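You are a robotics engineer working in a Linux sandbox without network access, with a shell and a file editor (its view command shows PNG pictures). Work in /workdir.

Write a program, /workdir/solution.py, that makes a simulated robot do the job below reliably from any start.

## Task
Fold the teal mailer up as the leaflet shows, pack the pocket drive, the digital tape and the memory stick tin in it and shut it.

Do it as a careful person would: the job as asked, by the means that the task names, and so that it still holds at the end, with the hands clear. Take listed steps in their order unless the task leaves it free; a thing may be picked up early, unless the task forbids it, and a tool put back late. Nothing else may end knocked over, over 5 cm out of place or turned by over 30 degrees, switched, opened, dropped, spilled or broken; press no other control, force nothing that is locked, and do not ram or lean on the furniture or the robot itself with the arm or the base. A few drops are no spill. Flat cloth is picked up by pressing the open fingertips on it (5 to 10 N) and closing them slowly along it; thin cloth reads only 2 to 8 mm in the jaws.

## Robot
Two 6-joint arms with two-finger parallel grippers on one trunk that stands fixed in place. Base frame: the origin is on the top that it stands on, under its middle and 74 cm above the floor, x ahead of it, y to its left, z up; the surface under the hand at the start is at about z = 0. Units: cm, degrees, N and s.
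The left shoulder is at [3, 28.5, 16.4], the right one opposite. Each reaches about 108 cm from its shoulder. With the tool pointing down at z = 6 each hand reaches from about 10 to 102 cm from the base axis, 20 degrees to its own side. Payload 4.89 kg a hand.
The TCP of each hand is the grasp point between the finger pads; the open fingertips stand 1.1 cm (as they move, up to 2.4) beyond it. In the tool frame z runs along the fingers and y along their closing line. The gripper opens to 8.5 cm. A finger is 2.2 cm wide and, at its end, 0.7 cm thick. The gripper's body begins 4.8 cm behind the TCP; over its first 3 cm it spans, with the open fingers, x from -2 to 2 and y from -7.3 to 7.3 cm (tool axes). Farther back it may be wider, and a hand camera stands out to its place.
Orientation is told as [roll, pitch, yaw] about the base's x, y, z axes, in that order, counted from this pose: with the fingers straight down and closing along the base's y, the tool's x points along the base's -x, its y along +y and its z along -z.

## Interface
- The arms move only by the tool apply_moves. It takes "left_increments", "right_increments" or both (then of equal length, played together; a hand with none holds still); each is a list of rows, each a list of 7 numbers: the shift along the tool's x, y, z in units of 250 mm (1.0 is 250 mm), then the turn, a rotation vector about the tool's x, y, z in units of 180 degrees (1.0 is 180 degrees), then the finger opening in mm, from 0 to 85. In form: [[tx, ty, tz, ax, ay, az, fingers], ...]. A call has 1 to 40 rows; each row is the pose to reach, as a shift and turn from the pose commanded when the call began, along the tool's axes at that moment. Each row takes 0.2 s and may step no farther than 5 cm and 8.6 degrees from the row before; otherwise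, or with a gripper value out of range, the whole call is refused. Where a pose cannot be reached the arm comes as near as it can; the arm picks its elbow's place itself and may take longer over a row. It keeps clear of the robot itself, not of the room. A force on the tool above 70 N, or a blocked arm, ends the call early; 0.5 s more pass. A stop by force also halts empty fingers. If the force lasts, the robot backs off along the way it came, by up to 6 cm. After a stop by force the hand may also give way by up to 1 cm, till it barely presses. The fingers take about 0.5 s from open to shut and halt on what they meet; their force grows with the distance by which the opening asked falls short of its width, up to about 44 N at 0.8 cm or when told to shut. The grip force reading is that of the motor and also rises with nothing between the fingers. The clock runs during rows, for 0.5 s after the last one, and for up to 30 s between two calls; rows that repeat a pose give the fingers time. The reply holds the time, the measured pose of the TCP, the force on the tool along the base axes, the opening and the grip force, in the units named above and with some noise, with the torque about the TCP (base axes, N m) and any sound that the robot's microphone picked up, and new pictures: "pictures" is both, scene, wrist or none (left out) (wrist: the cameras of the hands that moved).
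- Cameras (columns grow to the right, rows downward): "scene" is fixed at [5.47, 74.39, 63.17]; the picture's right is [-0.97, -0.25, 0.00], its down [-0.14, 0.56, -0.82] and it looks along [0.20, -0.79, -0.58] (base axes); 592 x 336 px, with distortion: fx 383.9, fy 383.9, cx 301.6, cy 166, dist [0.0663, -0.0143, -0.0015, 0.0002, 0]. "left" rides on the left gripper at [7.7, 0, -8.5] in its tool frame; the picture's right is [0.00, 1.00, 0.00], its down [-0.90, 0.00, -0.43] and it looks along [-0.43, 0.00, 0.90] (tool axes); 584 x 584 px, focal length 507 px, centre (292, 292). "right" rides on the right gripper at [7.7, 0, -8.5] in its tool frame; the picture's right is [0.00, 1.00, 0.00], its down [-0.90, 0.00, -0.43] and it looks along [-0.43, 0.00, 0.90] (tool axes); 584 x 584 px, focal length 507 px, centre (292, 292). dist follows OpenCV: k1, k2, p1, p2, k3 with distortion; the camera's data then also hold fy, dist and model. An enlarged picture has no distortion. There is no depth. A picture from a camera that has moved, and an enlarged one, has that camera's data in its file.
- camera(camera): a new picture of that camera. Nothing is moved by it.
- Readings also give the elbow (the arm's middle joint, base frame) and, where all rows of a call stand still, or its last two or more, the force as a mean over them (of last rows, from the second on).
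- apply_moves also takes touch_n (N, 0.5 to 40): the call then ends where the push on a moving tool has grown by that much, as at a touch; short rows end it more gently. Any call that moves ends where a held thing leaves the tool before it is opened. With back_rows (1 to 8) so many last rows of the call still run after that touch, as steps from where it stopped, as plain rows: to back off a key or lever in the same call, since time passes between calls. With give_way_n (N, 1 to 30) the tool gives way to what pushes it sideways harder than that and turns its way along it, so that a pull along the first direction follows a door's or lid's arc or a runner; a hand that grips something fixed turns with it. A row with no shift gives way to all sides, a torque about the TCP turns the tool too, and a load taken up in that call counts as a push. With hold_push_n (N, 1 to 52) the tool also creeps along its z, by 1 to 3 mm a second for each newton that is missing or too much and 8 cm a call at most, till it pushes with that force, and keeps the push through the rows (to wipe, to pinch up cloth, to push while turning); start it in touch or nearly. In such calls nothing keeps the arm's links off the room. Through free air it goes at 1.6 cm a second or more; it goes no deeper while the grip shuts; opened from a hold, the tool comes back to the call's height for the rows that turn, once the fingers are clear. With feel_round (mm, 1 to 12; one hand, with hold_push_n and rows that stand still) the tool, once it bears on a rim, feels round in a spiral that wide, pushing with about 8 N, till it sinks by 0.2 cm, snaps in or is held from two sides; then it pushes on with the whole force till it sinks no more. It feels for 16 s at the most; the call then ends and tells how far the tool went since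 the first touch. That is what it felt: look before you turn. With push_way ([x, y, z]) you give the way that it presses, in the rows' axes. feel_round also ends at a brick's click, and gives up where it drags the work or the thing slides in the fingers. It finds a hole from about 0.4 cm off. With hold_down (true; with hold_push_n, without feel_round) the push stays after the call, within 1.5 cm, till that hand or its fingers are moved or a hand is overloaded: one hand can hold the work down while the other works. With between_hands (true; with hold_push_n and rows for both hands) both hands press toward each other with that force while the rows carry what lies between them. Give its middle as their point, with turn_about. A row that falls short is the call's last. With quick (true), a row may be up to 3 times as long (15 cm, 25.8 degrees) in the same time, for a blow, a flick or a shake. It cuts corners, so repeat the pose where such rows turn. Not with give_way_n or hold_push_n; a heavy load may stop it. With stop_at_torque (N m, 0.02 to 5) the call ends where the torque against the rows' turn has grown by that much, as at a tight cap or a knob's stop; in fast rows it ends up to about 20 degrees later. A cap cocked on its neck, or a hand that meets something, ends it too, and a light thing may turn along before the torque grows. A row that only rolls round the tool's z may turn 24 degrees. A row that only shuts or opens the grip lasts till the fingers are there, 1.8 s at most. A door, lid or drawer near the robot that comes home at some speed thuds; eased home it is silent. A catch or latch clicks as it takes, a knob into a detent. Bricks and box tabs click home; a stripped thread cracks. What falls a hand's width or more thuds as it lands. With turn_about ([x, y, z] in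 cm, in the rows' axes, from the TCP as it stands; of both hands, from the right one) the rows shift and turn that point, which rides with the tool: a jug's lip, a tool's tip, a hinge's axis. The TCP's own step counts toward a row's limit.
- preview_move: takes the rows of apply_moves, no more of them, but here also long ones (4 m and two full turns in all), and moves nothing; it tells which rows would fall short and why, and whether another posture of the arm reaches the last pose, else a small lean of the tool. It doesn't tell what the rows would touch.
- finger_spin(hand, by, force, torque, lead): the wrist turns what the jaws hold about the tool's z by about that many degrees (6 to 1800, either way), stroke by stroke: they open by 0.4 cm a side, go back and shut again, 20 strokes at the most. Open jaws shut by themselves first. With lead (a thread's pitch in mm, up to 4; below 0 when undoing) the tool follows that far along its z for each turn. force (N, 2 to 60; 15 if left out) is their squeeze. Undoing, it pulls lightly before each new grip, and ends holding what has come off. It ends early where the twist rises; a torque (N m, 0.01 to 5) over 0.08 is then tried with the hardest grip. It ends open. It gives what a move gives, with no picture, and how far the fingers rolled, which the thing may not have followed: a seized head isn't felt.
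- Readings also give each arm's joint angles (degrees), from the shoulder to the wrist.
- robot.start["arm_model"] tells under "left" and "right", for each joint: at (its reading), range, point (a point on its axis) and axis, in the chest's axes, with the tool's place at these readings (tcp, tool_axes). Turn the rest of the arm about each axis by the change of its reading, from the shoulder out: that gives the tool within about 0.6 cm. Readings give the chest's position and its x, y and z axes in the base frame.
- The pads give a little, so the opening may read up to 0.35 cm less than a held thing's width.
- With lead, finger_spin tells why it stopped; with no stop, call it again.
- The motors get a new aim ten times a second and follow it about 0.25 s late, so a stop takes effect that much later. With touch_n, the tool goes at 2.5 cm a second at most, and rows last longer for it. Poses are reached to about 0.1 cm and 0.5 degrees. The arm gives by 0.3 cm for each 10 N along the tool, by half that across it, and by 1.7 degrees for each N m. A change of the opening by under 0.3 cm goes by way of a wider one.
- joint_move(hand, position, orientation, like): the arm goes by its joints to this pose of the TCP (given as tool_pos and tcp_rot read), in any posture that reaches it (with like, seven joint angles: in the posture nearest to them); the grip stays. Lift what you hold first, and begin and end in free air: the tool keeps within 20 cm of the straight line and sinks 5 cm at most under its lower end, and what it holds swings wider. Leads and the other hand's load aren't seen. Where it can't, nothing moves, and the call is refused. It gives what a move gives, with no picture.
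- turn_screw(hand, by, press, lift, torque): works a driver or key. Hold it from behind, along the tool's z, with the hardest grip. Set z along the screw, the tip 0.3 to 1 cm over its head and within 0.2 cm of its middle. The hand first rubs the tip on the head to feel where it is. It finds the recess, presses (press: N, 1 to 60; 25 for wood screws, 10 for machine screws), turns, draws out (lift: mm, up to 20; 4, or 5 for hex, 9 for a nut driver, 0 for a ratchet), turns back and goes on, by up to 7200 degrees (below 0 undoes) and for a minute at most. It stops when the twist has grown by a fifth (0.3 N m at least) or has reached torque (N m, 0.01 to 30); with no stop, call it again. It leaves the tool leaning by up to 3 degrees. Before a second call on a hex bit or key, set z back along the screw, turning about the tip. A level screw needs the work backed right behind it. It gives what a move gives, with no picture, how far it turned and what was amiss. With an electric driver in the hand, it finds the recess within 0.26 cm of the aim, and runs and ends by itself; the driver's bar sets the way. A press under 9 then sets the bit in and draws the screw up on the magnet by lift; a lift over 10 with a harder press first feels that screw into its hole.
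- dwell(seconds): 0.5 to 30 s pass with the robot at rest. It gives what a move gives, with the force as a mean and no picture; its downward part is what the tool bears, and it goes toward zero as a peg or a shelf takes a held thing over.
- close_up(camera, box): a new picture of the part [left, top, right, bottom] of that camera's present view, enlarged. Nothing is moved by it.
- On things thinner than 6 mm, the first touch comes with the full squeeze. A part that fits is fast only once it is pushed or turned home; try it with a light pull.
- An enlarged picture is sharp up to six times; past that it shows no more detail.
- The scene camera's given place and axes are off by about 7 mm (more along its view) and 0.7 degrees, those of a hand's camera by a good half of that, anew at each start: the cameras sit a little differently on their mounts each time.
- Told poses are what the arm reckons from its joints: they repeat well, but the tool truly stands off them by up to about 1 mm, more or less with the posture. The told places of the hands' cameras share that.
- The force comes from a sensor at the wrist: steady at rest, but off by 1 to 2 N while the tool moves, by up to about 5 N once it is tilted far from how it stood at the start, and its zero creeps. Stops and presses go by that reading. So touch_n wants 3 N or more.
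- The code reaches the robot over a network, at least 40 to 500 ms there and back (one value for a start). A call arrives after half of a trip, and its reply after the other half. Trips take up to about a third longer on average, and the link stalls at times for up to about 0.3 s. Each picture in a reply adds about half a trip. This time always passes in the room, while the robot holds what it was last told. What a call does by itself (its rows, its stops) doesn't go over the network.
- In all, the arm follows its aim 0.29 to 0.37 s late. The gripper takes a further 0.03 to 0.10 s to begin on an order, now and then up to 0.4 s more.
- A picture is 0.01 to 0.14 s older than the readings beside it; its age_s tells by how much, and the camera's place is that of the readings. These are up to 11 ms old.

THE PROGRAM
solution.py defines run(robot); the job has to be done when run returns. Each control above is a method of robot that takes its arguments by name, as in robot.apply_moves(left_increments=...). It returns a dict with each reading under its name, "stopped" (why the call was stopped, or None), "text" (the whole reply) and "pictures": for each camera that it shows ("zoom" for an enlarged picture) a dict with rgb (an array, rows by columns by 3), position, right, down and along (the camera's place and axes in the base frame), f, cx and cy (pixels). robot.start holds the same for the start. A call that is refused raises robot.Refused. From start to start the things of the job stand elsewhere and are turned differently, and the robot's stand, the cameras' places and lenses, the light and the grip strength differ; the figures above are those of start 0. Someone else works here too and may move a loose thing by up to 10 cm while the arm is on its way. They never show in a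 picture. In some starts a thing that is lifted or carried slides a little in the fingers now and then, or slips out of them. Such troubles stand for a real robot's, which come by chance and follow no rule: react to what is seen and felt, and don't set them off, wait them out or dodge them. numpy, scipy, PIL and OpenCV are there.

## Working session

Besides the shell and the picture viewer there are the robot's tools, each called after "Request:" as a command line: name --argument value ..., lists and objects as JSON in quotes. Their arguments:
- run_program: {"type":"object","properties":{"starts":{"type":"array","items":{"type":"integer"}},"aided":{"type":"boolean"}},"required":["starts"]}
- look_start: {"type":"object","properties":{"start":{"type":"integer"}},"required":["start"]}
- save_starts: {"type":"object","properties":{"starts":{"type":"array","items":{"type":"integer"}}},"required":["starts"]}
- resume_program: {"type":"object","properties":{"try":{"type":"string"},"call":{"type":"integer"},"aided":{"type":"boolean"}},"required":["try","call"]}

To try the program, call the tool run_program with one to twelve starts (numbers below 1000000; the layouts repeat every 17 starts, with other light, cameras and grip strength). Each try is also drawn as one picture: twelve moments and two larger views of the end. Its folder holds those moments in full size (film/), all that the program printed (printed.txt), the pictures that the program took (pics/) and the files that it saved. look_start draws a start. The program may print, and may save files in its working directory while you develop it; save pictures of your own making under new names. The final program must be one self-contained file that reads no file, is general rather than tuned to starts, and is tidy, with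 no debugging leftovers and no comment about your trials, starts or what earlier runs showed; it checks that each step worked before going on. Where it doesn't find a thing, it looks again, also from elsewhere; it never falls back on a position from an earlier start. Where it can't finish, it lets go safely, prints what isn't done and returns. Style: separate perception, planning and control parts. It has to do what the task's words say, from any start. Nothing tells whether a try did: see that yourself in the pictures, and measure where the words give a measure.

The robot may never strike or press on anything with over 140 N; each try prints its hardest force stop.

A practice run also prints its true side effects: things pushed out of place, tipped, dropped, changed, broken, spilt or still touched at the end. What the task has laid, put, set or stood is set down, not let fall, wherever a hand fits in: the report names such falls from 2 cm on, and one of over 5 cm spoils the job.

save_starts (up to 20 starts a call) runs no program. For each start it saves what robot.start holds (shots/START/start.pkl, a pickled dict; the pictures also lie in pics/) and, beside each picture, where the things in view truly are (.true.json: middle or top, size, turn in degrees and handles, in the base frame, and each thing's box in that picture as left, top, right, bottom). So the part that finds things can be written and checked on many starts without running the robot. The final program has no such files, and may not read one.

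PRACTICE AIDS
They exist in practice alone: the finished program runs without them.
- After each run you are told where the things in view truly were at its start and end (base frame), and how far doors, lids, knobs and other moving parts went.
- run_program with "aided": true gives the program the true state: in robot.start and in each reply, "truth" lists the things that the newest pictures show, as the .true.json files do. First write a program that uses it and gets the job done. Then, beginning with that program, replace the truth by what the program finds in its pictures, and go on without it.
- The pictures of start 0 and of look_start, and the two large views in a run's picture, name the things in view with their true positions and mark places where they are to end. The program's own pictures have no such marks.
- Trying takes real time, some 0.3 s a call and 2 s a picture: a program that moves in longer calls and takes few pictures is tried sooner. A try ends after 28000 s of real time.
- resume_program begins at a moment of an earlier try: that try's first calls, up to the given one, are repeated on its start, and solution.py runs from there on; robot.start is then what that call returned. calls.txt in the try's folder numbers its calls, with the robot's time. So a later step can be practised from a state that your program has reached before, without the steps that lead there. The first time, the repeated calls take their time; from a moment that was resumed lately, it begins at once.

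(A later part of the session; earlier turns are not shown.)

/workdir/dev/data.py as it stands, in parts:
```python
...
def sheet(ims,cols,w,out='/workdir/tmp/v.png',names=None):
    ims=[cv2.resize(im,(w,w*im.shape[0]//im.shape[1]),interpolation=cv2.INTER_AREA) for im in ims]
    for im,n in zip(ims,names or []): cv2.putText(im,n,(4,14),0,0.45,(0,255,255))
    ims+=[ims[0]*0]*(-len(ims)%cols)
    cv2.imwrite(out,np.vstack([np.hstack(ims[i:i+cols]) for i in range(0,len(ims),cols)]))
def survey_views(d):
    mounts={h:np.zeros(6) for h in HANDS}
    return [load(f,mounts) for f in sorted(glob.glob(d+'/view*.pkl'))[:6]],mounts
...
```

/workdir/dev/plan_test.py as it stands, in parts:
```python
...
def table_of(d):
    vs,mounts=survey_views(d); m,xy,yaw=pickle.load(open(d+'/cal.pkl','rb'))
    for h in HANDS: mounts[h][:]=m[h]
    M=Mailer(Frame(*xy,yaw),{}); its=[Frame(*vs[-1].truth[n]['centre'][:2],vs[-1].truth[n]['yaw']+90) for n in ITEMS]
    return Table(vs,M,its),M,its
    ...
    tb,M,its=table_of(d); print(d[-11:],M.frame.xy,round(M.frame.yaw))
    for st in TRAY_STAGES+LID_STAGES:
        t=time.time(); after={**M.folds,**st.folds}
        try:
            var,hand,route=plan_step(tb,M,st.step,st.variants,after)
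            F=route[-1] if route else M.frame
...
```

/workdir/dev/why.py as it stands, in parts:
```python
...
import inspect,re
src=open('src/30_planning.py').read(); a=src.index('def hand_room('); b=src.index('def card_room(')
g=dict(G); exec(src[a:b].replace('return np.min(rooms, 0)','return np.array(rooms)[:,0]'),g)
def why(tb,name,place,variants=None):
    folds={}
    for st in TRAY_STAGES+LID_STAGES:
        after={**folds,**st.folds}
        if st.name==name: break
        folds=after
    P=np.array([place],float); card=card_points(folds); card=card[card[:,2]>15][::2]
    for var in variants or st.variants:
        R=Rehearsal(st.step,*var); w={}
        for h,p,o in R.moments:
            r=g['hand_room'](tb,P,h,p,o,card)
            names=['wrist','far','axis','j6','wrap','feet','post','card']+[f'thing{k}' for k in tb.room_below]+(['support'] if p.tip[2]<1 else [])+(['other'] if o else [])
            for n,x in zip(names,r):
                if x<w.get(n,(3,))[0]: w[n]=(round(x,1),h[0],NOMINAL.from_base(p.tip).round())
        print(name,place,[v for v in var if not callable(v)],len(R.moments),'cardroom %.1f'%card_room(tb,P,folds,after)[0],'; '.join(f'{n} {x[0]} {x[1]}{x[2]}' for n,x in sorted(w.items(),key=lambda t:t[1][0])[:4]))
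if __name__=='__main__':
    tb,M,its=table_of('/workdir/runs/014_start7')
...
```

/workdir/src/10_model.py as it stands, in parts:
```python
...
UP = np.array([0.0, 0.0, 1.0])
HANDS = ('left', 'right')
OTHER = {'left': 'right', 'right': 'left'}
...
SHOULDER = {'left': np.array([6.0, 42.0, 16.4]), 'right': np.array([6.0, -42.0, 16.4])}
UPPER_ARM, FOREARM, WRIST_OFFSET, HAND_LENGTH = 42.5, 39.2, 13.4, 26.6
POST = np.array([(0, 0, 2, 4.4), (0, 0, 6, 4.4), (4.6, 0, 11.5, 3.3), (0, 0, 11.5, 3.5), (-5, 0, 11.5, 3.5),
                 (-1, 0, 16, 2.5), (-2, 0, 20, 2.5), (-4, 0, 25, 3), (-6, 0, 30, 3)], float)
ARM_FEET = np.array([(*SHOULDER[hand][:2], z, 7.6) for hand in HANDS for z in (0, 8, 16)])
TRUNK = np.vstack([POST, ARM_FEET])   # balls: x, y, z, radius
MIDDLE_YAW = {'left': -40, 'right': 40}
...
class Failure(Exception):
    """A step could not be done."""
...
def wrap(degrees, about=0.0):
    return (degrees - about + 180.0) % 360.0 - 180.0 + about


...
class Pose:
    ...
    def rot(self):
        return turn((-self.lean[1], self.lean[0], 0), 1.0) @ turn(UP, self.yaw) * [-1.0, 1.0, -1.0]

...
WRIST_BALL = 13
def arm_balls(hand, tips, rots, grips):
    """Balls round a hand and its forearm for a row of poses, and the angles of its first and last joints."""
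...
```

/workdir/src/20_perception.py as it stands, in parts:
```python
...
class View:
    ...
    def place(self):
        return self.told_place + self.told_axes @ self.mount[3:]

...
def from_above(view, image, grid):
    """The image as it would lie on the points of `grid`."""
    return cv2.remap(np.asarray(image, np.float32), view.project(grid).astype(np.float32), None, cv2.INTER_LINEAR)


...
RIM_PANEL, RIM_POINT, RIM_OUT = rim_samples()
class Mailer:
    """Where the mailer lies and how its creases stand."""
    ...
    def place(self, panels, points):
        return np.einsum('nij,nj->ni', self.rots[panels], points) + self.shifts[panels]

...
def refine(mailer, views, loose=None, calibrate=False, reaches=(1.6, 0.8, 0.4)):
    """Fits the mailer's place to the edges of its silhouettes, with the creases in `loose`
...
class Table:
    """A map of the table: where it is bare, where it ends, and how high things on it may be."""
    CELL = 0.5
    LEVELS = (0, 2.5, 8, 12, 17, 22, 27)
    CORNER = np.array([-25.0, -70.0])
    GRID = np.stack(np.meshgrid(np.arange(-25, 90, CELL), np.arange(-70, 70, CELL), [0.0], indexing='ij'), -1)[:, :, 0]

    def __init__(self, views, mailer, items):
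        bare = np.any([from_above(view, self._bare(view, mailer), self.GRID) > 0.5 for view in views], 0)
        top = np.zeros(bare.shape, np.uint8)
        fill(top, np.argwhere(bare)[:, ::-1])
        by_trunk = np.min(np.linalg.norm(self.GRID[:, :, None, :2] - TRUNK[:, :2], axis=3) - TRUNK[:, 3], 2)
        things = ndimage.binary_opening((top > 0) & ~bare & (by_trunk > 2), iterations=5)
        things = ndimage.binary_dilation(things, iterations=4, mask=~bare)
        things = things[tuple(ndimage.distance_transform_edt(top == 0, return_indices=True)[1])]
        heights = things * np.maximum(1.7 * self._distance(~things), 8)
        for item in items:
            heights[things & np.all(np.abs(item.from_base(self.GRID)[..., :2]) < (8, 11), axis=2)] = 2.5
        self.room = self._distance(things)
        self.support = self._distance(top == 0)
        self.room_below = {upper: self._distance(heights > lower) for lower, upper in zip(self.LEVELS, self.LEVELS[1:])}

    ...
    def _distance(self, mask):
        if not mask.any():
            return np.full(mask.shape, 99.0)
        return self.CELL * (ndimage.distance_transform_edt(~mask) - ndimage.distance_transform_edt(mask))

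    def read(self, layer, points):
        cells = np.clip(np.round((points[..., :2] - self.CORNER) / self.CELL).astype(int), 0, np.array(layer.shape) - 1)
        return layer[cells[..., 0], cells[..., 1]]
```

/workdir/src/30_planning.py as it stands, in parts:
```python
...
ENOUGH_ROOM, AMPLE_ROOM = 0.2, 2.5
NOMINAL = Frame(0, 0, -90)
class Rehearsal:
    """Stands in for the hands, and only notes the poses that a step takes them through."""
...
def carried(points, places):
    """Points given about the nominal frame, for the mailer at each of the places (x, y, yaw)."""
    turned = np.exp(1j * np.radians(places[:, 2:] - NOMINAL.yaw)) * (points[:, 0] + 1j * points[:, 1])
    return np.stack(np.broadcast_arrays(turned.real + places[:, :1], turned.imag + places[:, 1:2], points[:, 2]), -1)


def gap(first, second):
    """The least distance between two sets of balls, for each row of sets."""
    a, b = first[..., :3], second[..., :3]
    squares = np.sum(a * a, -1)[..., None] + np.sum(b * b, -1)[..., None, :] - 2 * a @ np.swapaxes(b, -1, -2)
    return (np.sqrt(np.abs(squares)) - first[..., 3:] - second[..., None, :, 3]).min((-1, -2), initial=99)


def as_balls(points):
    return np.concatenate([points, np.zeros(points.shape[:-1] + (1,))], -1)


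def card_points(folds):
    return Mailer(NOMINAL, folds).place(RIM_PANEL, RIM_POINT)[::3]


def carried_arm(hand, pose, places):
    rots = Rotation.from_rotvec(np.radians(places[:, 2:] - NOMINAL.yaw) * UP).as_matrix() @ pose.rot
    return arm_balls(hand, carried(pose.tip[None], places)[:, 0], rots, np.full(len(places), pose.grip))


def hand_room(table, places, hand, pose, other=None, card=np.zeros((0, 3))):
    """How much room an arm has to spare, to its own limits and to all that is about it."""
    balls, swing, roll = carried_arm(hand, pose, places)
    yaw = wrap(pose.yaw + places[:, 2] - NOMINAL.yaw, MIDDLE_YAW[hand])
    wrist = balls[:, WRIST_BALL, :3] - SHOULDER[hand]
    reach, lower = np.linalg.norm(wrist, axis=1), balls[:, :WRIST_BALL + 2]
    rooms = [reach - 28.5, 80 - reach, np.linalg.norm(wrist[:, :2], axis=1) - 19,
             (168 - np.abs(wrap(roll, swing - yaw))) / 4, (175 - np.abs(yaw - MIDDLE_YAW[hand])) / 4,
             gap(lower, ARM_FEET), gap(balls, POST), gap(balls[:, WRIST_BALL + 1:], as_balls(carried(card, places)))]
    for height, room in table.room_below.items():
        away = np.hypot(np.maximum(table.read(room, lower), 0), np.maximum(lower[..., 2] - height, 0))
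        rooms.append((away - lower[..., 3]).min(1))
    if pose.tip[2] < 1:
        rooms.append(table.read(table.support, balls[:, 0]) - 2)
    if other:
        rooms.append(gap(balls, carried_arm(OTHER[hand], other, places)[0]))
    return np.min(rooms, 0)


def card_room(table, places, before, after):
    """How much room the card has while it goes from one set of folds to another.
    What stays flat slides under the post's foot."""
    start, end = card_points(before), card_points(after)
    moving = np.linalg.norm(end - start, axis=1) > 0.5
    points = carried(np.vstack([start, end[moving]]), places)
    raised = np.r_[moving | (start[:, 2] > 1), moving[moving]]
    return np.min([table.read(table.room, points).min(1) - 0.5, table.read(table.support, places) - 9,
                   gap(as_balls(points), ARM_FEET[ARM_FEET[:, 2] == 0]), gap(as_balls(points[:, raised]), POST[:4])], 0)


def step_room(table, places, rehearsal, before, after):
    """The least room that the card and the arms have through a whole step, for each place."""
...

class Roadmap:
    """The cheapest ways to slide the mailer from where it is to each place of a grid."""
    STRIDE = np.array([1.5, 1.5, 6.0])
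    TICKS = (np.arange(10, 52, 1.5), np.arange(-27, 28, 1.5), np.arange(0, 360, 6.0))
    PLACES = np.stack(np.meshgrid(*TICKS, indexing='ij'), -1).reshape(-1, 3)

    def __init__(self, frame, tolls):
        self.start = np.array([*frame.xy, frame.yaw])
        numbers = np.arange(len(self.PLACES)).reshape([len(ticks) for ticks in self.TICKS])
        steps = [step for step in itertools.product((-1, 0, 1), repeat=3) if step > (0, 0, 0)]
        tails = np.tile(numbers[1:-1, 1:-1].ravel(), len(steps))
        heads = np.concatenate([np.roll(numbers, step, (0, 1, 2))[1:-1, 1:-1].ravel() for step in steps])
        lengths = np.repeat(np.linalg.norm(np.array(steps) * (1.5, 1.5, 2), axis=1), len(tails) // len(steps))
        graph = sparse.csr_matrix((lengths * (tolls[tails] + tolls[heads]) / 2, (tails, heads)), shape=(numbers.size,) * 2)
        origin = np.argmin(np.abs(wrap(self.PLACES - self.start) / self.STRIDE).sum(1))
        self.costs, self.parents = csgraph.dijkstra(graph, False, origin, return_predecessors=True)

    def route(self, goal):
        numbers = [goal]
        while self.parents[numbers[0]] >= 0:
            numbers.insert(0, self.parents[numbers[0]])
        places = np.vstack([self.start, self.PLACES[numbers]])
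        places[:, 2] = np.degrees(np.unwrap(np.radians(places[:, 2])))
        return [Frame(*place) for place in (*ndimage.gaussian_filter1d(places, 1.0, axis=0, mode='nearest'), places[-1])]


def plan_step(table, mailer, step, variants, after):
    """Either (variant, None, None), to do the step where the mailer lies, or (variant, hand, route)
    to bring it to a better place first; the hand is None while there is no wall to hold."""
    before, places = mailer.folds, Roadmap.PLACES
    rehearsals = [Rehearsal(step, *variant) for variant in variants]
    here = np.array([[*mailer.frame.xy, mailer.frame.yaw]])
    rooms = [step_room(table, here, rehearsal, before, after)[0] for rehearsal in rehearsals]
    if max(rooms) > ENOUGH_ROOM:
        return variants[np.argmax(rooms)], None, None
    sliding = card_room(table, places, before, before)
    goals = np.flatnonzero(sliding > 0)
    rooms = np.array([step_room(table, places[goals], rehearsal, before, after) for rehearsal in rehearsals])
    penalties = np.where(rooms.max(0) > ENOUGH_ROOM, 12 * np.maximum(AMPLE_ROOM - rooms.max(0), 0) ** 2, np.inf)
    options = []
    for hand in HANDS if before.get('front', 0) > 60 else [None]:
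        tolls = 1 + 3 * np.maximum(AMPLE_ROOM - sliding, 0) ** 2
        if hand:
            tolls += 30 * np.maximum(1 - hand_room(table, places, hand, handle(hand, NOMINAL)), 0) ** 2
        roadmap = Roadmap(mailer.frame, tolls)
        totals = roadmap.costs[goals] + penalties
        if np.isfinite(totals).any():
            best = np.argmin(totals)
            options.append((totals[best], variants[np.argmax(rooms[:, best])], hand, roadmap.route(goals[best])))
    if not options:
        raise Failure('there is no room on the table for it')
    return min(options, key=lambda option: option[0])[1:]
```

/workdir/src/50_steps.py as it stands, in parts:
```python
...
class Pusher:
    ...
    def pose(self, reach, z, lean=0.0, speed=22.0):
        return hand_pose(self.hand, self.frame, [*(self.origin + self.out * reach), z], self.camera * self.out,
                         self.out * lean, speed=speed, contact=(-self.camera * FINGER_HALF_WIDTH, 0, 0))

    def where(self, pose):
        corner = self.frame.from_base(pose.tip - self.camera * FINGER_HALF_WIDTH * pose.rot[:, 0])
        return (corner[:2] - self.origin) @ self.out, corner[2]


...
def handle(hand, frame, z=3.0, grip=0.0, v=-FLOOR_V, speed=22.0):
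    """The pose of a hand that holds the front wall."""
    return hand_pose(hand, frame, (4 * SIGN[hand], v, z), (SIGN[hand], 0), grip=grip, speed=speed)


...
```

```bash
cd /workdir; python - <<'EOF'
s=open('src/20_perception.py').read()
s=s.replace("LEVELS = (0, 2.5, 8, 12, 17, 22, 27)","LEVELS = (0, 2.5, 6.5, 11, 18, 27)").replace("1.7 * self._distance(~things), 8)","1.7 * self._distance(~things), 6.5)")
s=s.replace('''        by_trunk = np.min(np.linalg.norm(self.GRID[:, :, None, :2] - TRUNK[:, :2], axis=3) - TRUNK[:, 3], 2)
        things = ndimage.binary_opening((top > 0) & ~bare & (by_trunk > 2), iterations=5)
''','''        from_feet, from_post = (np.min(np.linalg.norm(self.GRID[:, :, None, :2] - balls[:, :2], axis=3) - balls[:, 3], 2)
                                for balls in (ARM_FEET, POST))
        things = ndimage.binary_opening((top > 0) & ~bare & (from_feet > 2) & (from_post > 2), iterations=5)
''')
s=s.replace('''        self.room = self._distance(things)
''','''        self.flat_room = np.minimum(self._distance(things) - 0.5, from_feet)
        self.room = np.minimum(self.flat_room, from_post)
''')
open('src/20_perception.py','w').write(s)
s=open('src/30_planning.py').read()
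a=s.index("def card_points("); b=s.index("class Roadmap:")
s=s[:a]+'''def card_points(folds):
    return Mailer(NOMINAL, folds).place(RIM_PANEL, RIM_POINT)


def thinned(points, spacing):
    """The outermost point in each square of that size."""
    points = points[np.argsort(-np.linalg.norm(points[:, :2], axis=1))]
    return points[np.unique(np.floor(points[:, :2] / spacing), axis=0, return_index=True)[1]]


def carried_arm(hand, pose, places):
    rots = Rotation.from_rotvec(np.radians(places[:, 2:] - NOMINAL.yaw) * UP).as_matrix() @ pose.rot
    return arm_balls(hand, carried(pose.tip[None], places)[:, 0], rots, np.full(len(places), pose.grip))


def wrist_room(places, hand, pose):
    """How far the wrist is from being too near to its shoulder, or too far from it."""
    wrist = carried(pose.tip[None] - HAND_LENGTH * pose.rot[:, 2], places)[:, 0] - SHOULDER[hand]
    reach = np.linalg.norm(wrist, axis=1)
    return np.min([reach - 28.5, 80 - reach, np.linalg.norm(wrist[:, :2], axis=1) - 19,
                   (175 - np.abs(wrap(pose.yaw + places[:, 2] - NOMINAL.yaw - MIDDLE_YAW[hand]))) / 4], 0)


def hand_room(table, places, hand, pose, other=None, card=np.zeros((0, 3))):
    """How much room an arm has to spare, to its own limits and to all that is about it."""
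    balls, swing, roll = carried_arm(hand, pose, places)
    yaw = wrap(pose.yaw + places[:, 2] - NOMINAL.yaw, MIDDLE_YAW[hand])
    lower = balls[:, :WRIST_BALL + 2]
    rooms = [wrist_room(places, hand, pose), (168 - np.abs(wrap(roll, swing - yaw))) / 4, gap(lower, ARM_FEET),
             gap(balls, POST), gap(balls[:, WRIST_BALL + 1:], as_balls(carried(card, places)))]
    away = np.hypot(np.maximum(table.read(table.room_below, lower), 0), np.maximum(lower[..., 2:3] - table.LEVELS[1:], 0))
    rooms.append((away - lower[..., 3:]).min((1, 2)))
    if pose.tip[2] < 0.7:
        rooms.append(table.read(table.support, balls[:, 0]) - 2)
    if other:
        rooms.append(gap(balls, carried_arm(OTHER[hand], other, places)[0]) + 1)
    return np.min(rooms, 0)


def card_room(table, places, before, after):
    """How much room the card has while it goes from one set of folds to another.
    What stays flat slides under the post's foot."""
    start, end = card_points(before), card_points(after)
    flat = end[:, 2] < 0.5
    rooms = [table.read(table.support, places) - 9]
    for room, points in ((table.flat_room, start[flat]), (table.room, np.vstack([start[~flat], end[~flat]]))):
        rooms.append(table.read(room, carried(thinned(points, 4), places)).min(1, initial=99))
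    return np.min(rooms, 0)


def step_room(table, places, rehearsal, before, after):
    """The least room that the card and the arms have through a whole step, for each place."""
    card = card_points(before)
    card = thinned(card[card[:, 2] > 18], 4)
    tests = [lambda some, moment=moment: wrist_room(some, *moment[:2]) for moment in rehearsal.moments]
    tests.append(lambda some: card_room(table, some, before, after))
    tests += [lambda some, moment=moment: hand_room(table, some, *moment, card)
              for first in range(7) for moment in rehearsal.moments[::-1][first::7]]
    room = np.full(len(places), 99.0)
    for test in tests:
        alive = np.flatnonzero(room > 0)
        if len(alive):
            room[alive] = np.minimum(room[alive], test(places[alive]))
    return room


def stage_rooms(table, places, stage, before):
    """The room for each variant of a stage (rows) at each place (columns)."""
    return np.array([step_room(table, places, Rehearsal(stage.step, *variant), before, {**before, **stage.folds})
                     for variant in stage.variants])


'''+s[b:s.index("def plan_step(")]+'''def plan_stage(table, mailer, stage, later=()):
    """Either (variant, None, None), to do the stage where the mailer lies, or (variant, hand, route)
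    to bring it to a better place first; the hand is None while there is no wall to hold."""
    folds, places = mailer.folds, Roadmap.PLACES
    rooms = stage_rooms(table, np.array([[*mailer.frame.xy, mailer.frame.yaw]]), stage, folds)
    if rooms.max() > ENOUGH_ROOM:
        return stage.variants[rooms.argmax()], None, None
    sliding = card_room(table, places, folds, folds)
    goals = np.flatnonzero(sliding > 0)
    rooms = stage_rooms(table, places[goals], stage, folds)
    roomy = rooms.max(0) > ENOUGH_ROOM
    if not roomy.any():
        raise Failure('there is no room on the table for it')
    goals, rooms = goals[roomy], rooms[:, roomy]
    penalties = 15 * np.maximum(AMPLE_ROOM - rooms.max(0), 0) ** 2 + 0.25 * np.abs(wrap(places[goals, 2] - NOMINAL.yaw))
    hands = HANDS if folds.get('front', 0) > 60 else [None]
    lasting, reached = np.arange(len(goals)), {**folds, **stage.folds}
    for following in later if hands[0] else ():
        lasting = lasting[stage_rooms(table, places[goals[lasting]], following, reached).max(0) > 0.8]
        penalties[lasting] -= 40
        reached.update(following.folds)
    options, passable = [], sliding > -3
    for hand in hands:
        tolls = np.where(passable, 1 + 3 * np.maximum(AMPLE_ROOM - sliding, 0) ** 2, 1e4)
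        if hand:
            tolls[passable] += 30 * np.maximum(1 - hand_room(table, places[passable], hand, handle(hand, NOMINAL)), 0) ** 2
        roadmap = Roadmap(mailer.frame, tolls)
        totals = roadmap.costs[goals] + penalties
        best = np.argmin(totals)
        options.append((totals[best], stage.variants[rooms[:, best].argmax()], hand, roadmap.route(goals[best])))
    return min(options, key=lambda option: option[0])[1:]


'''
open('src/30_planning.py','w').write(s)
s=open('dev/plan_test.py').read()
s=s.replace("for st in TRAY_STAGES+LID_STAGES:","for k,st in enumerate(TRAY_STAGES+LID_STAGES):").replace("plan_step(tb,M,st.step,st.variants,after)","plan_stage(tb,M,st,(TRAY_STAGES+LID_STAGES)[k+1:])")
open('dev/plan_test.py','w').write(s)
EOF
export OMP_NUM_THREADS=1; (python dev/plan_test.py 7 10 3 1 > tmp/a.txt &  python dev/plan_test.py 13 0 2 > tmp/b.txt; wait); cat tmp/a.txt tmp/b.txt | grep -v "room [0-9.]* 0s"
```

```text
/014_start1 [16.82 -6.25] -73
/032_start0 [22.08 10.39] 161Traceback (most recent call last):
  File "/workdir/dev/plan_test.py", line 15, in <module>
    var,hand,route=plan_stage(tb,M,st,(TRAY_STAGES+LID_STAGES)[k+1:])
                   ~~~~~~~~~~^^^^^^^^^^^^^^^^^^^^^^^^^^^^^^^^^^^^^^^^
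  File "/workdir/src/30_planning.py", line 156, in plan_stage
    rooms = stage_rooms(table, np.array([[*mailer.frame.xy, mailer.frame.yaw]]), stage, folds)
  File "/workdir/src/30_planning.py", line 122, in stage_rooms
    return np.array([step_room(table, places, Rehearsal(stage.step, *variant), before, {**before, **stage.folds})
                     ~~~~~~~~~^^^^^^^^^^^^^^^^^^^^^^^^^^^^^^^^^^^^^^^^^^^^^^^^^^^^^^^^^^^^^^^^^^^^^^^^^^^^^^^^^^^
  File "/workdir/src/30_planning.py", line 116, in step_room
    room[alive] = np.minimum(room[alive], test(places[alive]))
                                          ~~~~^^^^^^^^^^^^^^^
  File "/workdir/src/30_planning.py", line 110, in <lambda>
    tests += [lambda some, moment=moment: hand_room(table, some, *moment, card)
                                          ~~~~~~~~~^^^^^^^^^^^^^^^^^^^^^^^^^^^^
  File "/workdir/src/30_planning.py", line 84, in hand_room
    away = np.hypot(np.maximum(table.read(table.room_below, lower), 0), np.maximum(lower[..., 2:3] - table.LEVELS[1:], 0))
                               ~~~~~~~~~~^^^^^^^^^^^^^^^^^^^^^^^^^
  File "/workdir/src/20_perception.py", line 269, in read
    cells = np.clip(np.round((points[..., :2] - self.CORNER) / self.CELL).astype(int), 0, np.array(layer.shape) - 1)
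                                                                                                   ^^^^^^^^^^^
AttributeError: 'dict' object has no attribute 'shape'
Traceback (most recent call last):
  File "/workdir/dev/plan_test.py", line 15, in <module>
    var,hand,route=plan_stage(tb,M,st,(TRAY_STAGES+LID_STAGES)[k+1:])
                   ~~~~~~~~~~^^^^^^^^^^^^^^^^^^^^^^^^^^^^^^^^^^^^^^^^
  File "/workdir/src/30_planning.py", line 161, in plan_stage
    rooms = stage_rooms(table, places[goals], stage, folds)
  File "/workdir/src/30_planning.py", line 122, in stage_rooms
    return np.array([step_room(table, places, Rehearsal(stage.step, *variant), before, {**before, **stage.folds})
                     ~~~~~~~~~^^^^^^^^^^^^^^^^^^^^^^^^^^^^^^^^^^^^^^^^^^^^^^^^^^^^^^^^^^^^^^^^^^^^^^^^^^^^^^^^^^^
  File "/workdir/src/30_planning.py", line 116, in step_room
    room[alive] = np.minimum(room[alive], test(places[alive]))
                                          ~~~~^^^^^^^^^^^^^^^
  File "/workdir/src/30_planning.py", line 110, in <lambda>
    tests += [lambda some, moment=moment: hand_room(table, some, *moment, card)
                                          ~~~~~~~~~^^^^^^^^^^^^^^^^^^^^^^^^^^^^
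  File "/workdir/src/30_planning.py", line 84, in hand_room
    away = np.hypot(np.maximum(table.read(table.room_below, lower), 0), np.maximum(lower[..., 2:3] - table.LEVELS[1:], 0))
                               ~~~~~~~~~~^^^^^^^^^^^^^^^^^^^^^^^^^
  File "/workdir/src/20_perception.py", line 269, in read
    cells = np.clip(np.round((points[..., :2] - self.CORNER) / self.CELL).astype(int), 0, np.array(layer.shape) - 1)
                                                                                                   ^^^^^^^^^^^
AttributeError: 'dict' object has no attribute 'shape'
```

```bash
cd /workdir; python - <<'EOF'
s=open('src/20_perception.py').read()
s=s.replace("{upper: self._distance(heights > lower) for lower, upper in zip(self.LEVELS, self.LEVELS[1:])}","np.dstack([self._distance(heights > level) for level in self.LEVELS[:-1]])").replace("np.array(layer.shape) - 1","np.array(layer.shape[:2]) - 1")
open('src/20_perception.py','w').write(s)
EOF
export OMP_NUM_THREADS=1; (python dev/plan_test.py 7 10 3 1 > tmp/a.txt 2>&1 &  python dev/plan_test.py 13 0 2 > tmp/b.txt 2>&1; wait); cat tmp/a.txt tmp/b.txt | grep -v "room [0-9.]* 0s"
```

```text
/014_start1 [16.82 -6.25] -73
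   front wall ['left', -6, 1] room 2.1 by None to [22. -9.] -138 n=15 card 1.3 11s
   back wall ['right'] room 2.1 by right to [14.5 -9. ] -102 n=9 card 2.1 hand 1.2 2s
   left ears ['left'] room 2.6 by right to [26.5 -9. ] -102 n=11 card 2.1 hand 4.4 3s
   right ears ['right'] room 1.2 by left to [ 13. -12.] 6 n=22 card 2.1 hand 5.1 2s
   left side wall ['left'] room 2.2 by left to [ 37. -12.] -84 n=19 card 2.1 hand 6.9 3s
   lid ['right'] room 2.5 by left to [ 26.5 -12. ] -90 n=10 card 6.5 hand 7.9 5s
/014_start7 [ 19.59 -12.71] -78
   front wall ['left', -6, 1] room 2.1 by None to [23.5 -9. ] -138 n=14 card 0.9 10s
   back wall ['right'] room 2.0 by right to [16. -9.] -102 n=9 card 2.0 hand 1.7 2s
   left ears ['left'] room 2.4 by right to [26.5 -9. ] -102 n=10 card 2.0 hand 4.4 2s
   right ears ['right'] room 1.2 by left to [ 13. -12.] 6 n=22 card 2.1 hand 5.1 2s
   left side wall ['left'] room 3.5 by left to [ 38.5 -15. ] -78 n=20 card 2.1 hand 6.9 3s
   lid ['right'] room 2.3 by left to [ 28. -15.] -78 n=10 card 4.5 hand 10.1 5s
032_start10 [ 19.56 -13.21] -55
   front wall ['right', 6, -1] room 2.1 by None to [ 23.5 -18. ] 18 n=15 card 2.9 9s
   back wall ['left'] room 2.7 by left to [ 19.  -22.5] -54 n=15 card 3.0 hand 5.5 2s
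   left ears ['left'] room 2.5 by left to [ 29.5 -18. ] -84 n=10 card 3.5 hand 6.9 3s
   right ears ['right'] room 1.2 by left to [ 13. -12.] 6 n=19 card 2.1 hand 5.9 2s
   left side wall ['left'] room 1.5 by left to [ 37. -12.] -96 n=21 card 2.1 hand 6.9 3s
   lid ['right'] room 3.5 by left to [ 25. -12.] -90 n=11 card 6.0 hand 6.7 4s
/032_start3 [15.06 -7.01] -110
   front wall ['left', -6, 1] room 2.1 by None to [23.5 -9. ] -138 n=10 card 1.0 8s
   back wall ['right'] room 2.1 by right to [16. -9.] -102 n=9 card 2.2 hand 1.7 2s
   left ears ['left'] room 2.5 by right to [26.5 -9. ] -102 n=10 card 2.2 hand 4.8 3s
   right ears ['right'] room 1.2 by left to [ 13. -12.] 6 n=22 card 2.1 hand 5.6 2s
   left side wall ['left'] room 1.3 by left to [ 35.5 -10.5] -84 n=19 card 2.1 hand 6.9 3s
   lid ['right'] room 2.5 by left to [26.5 -9. ] -90 n=9 card 8.5 hand 6.3 4s
/032_start0 [22.08 10.39] 161
   back wall ['left'] room 1.6 by right to [19.  9.] -96 n=21 card 2.7 hand 1.5 2s
   left ears ['left'] room 2.7 by left to [38.5 10.5] -102 n=16 card 2.7 hand 3.7 5s
   left side wall ['left'] room 2.6 by left to [32.5 -1.5] -96 n=11 card 2.7 hand 11.7 5s
032_start13 [17.7   6.22] 133
   front wall ['left', -6, -1] room 2.1 1s
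   back wall ['left'] room 0.4 by right to [19.  9.] -108 n=26 card 1.1 hand 0.3 2s
   left ears ['left'] room 2.8 by left to [29.5  1.5] -108 n=10 card 1.6 hand 3.0 4s
   right ears ['right'] room 1.8 by left to [31.  10.5] -90 n=9 card 2.7 hand 7.4 3s
   left side wall ['left'] room 2.6 by left to [23.5 -4.5] -108 n=13 card 2.7 hand 4.4 4s
   right wing ['right'] room 2.4 by left to [28.   1.5] -90 n=7 card 4.0 hand 4.5 5s
/032_start2 [28.61  5.12] 122
   front wall ['left', -6, -1] room 0.9 1s
   back wall ['left'] room 0.7 by right to [31.  19.5] -162 n=18 card 0.6 hand 9.9 2s
   right ears ['right'] room 2.7 by left to [31. 18.] -102 n=14 card 1.6 hand 1.8 5s
   left side wall ['left'] room 2.6 by left to [32.5 -1.5] -96 n=16 card 2.7 hand 1.9 7s
```

```bash
cd /workdir; python - <<'EOF'
s=open('src/20_perception.py').read()
s=s.replace('''        from_feet, from_post = (np.min(np.linalg.norm(self.GRID[:, :, None, :2] - balls[:, :2], axis=3) - balls[:, 3], 2)
                                for balls in (ARM_FEET, POST))
''','''        from_feet, from_post = self._distance_from(ARM_FEET), self._distance_from(POST)
''')
s=s.replace('''        self.room = np.minimum(self.flat_room, from_post)
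''','''        self.low_room = np.minimum(self.flat_room, self._distance_from(POST[:1]))
        self.tall_room = np.minimum(self.flat_room, from_post)
''')
s=s.replace('''    def read(''','''    def _distance_from(self, balls):
        return np.min(np.linalg.norm(self.GRID[:, :, None, :2] - balls[:, :2], axis=3) - balls[:, 3], 2)

    def read(''')
open('src/20_perception.py','w').write(s)
s=open('src/30_planning.py').read()
s=s.replace('''    flat = end[:, 2] < 0.5
''','').replace('''((table.flat_room, start[flat]), (table.room, np.vstack([start[~flat], end[~flat]]))):
''','''((table.flat_room, -1), (table.low_room, 0.5), (table.tall_room, 8)):
        points = np.vstack([start[end[:, 2] > height], end[end[:, 2] > height]])
''').replace("for room, points in ((table.flat","for room, height in ((table.flat")
open('src/30_planning.py','w').write(s)
s=open('dev/why.py').read()
s=s.replace("for k in tb.room_below","for k in tb.LEVELS[1:]").replace("['wrist','far','axis','j6','wrap','feet','post','card']","['wrist','j6','feet','post','card']").replace("card[card[:,2]>15][::2]","thinned(card[card[:,2]>18],4)")
s=s[:s.index("if __name__")]
open('dev/why.py','w').write(s)
EOF
cat > tmp/t.py <<'EOF'
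import sys; sys.path.insert(0,'dev')
from why import *
tb,M,its=table_of('/workdir/runs/014_start7')
for p in ((31,-8,-72),(33,-10,-78),(36,-9,-90),(28,-10,-60)):
    for n in ('left ears','right ears','right side wall','left side wall'): why(tb,n,p)
why(tb,'front wall',(19.5,-16.5,-90),[('right',-3,-1)])
tb,M,its=table_of('/workdir/runs/032_start13')
for p in ((19,9,-108),(18,10,-100)): why(tb,'back wall',p,[('left',)])
EOF
python tmp/t.py
```

```text
left ears (31, -8, -72) ['left'] 31 cardroom 2.5 wrist -4.7 l[-20.   4.   7.]; post -0.9 l[-13. -12.   3.]; thing2.5 1.6 l[-14.   7.   2.]
right ears (31, -8, -72) ['right'] 31 cardroom 2.5 thing2.5 -0.8 r[13. 12.  3.]; wrist -0.5 r[ 13. -12.   3.]
right side wall (31, -8, -72) ['right'] 32 cardroom 2.5 thing2.5 0.8 r[27. -1.  2.]; thing6.5 2.9 r[ 8. -1.  4.]
left side wall (31, -8, -72) ['left'] 32 cardroom 2.5 wrist -7.6 l[-27.  -1.   2.]; thing2.5 -0.8 l[-27.  -1.   2.]
left ears (33, -10, -78) ['left'] 31 cardroom 4.9 wrist 0.0 l[-16.   2.   3.]; post 1.2 l[-13. -12.   3.]; thing2.5 1.8 l[-18.  12.   4.]
right ears (33, -10, -78) ['right'] 31 cardroom 4.9 wrist -1.0 r[ 13. -12.   3.]; thing2.5 -0.8 r[13. 12.  3.]
right side wall (33, -10, -78) ['right'] 32 cardroom 4.9 thing2.5 1.9 r[27. -1.  2.]; wrist 2.6 r[15. -5. 11.]; thing6.5 2.9 r[ 8. -1.  4.]
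left side wall (33, -10, -78) ['left'] 32 cardroom 4.9 wrist -3.2 l[-27.  -1.   2.]; thing2.5 0.9 l[-27.  -1.   2.]
left ears (36, -9, -90) ['left'] 31 cardroom 4.0 thing2.5 -0.8 l[-13.  12.   3.]
right ears (36, -9, -90) ['right'] 31 cardroom 4.0 wrist -1.4 r[11.  2.  2.]; thing2.5 -0.2 r[18. 12.  4.]
right side wall (36, -9, -90) ['right'] 32 cardroom 4.0 wrist 2.2 r[24. -1.  1.]; thing6.5 2.9 r[ 8. -1.  4.]
left side wall (36, -9, -90) ['left'] 32 cardroom 4.0 thing2.5 -0.2 l[-27.  -1.   2.]
left ears (28, -10, -60) ['left'] 31 cardroom 4.5 wrist -7.3 l[-20.   4.   7.]; post -1.6 l[-13. -12.   3.]; thing2.5 2.0 l[-13.  12.   3.]; feet 2.4 l[-20.   4.   7.]
right ears (28, -10, -60) ['right'] 31 cardroom 4.5 wrist -1.9 r[ 13. -12.   3.]; thing2.5 -1.5 r[18. 12.  4.]
right side wall (28, -10, -60) ['right'] 32 cardroom 4.5 thing2.5 -0.1 r[27. -1.  2.]; wrist 2.1 r[9. 0. 0.]; thing6.5 2.9 r[ 8. -1.  4.]
left side wall (28, -10, -60) ['left'] 32 cardroom 4.5 wrist -6.9 l[-27.  -1.   2.]; thing2.5 1.9 l[-27.  -1.   2.]; feet 2.8 l[-27.  -1.   2.]
front wall (19.5, -16.5, -90) ['right', -3, -1] 24 cardroom 0.6 thing6.5 1.3 r[-3. -2.  2.]; wrist 1.9 r[ -3. -15.   0.]; post 2.8 r[ -3. -15.   1.]
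back wall (19, 9, -108) ['left'] 34 cardroom 2.4 wrist 0.4 r[18.  2.  1.]; j6 0.4 l[-3. 13. 19.]; thing6.5 2.2 r[-2. 34.  0.]
back wall (18, 10, -100) ['left'] 34 cardroom 5.1 thing6.5 -2.5 r[-2. 34.  0.]; j6 1.4 l[-3. 13. 19.]; wrist 1.5 l[-4. -6.  1.]
```

```bash
cd /workdir; sed -i "s/\[f'thing{k}' for k in tb.LEVELS\[1:\]\]/['thing']/" dev/why.py; cat > tmp/t.py <<'EOF'
import sys; sys.path.insert(0,'dev')
from why import *
ims=[]
for d in ('014_start7','032_start10','032_start13'):
    tb,M,its=table_of('/workdir/runs/'+d); vs,mounts=survey_views('/workdir/runs/'+d); M=refine(M,vs,calibrate=True)
    S=8; X,Y=np.meshgrid(np.arange(70,-5,-1/S),np.arange(45,-45,-1/S),indexing='ij'); g=np.stack([X,Y,0*X],-1)
    a,b=[from_above(v,v.rgb,g) for v in vs[:2]]; im=np.where((Y>0)[...,None],a,b).astype(np.uint8)[:,:,::-1].copy()
    for layer,col in ((tb.room_below[...,0],(0,255,255)),(tb.room_below[...,1],(0,0,255)),(tb.support,(255,0,0))):
        m=(tb.read(layer,g)<0).astype(np.uint8); cs,_=cv2.findContours(m,cv2.RETR_LIST,cv2.CHAIN_APPROX_NONE); cv2.drawContours(im,cs,-1,col,1)
    ims.append(im)
    print({n:(t['centre'],t.get('size'),t.get('yaw'),t.get('tilt')) for n,t in vs[-1].truth.items() if n in('leaflet','shirt basket','outgoing tray')}, g[:,int(55*S)][np.argmax(tb.read(tb.room_below[...,0],g[:,int(55*S)])>0)])
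sheet(ims,2,700)
EOF
python tmp/t.py
```

```text
{'leaflet': ([62.0, -7.1, 13.3], [42.0, 19.3, 26.5], -89.0, 0), 'shirt basket': ([49.0, 38.0, 3.0], [23.0, 30.0, 6.0], -90.0, 0), 'outgoing tray': ([16.4, 26.2, 0.5], [15.0, 27.0, 0.9], -84.0, 0)} [ 52.25 -10.     0.  ]
{'shirt basket': ([49.0, 38.0, 3.0], [23.0, 30.0, 6.0], -90.0, 0), 'leaflet': ([61.1, -14.6, 13.3], [42.0, 19.3, 26.5], -93.0, 0), 'outgoing tray': ([17.4, 25.7, 0.5], [15.0, 27.0, 0.9], -91.0, 0)} [ 51.25 -10.     0.  ]
{'outgoing tray': ([46.3, -20.2, 0.5], [15.0, 27.0, 0.9], 125.0, 0), 'shirt basket': ([29.4, -48.4, 3.0], [23.0, 30.0, 6.0], 140.0, 0)} [ 70. -10.   0.]
```

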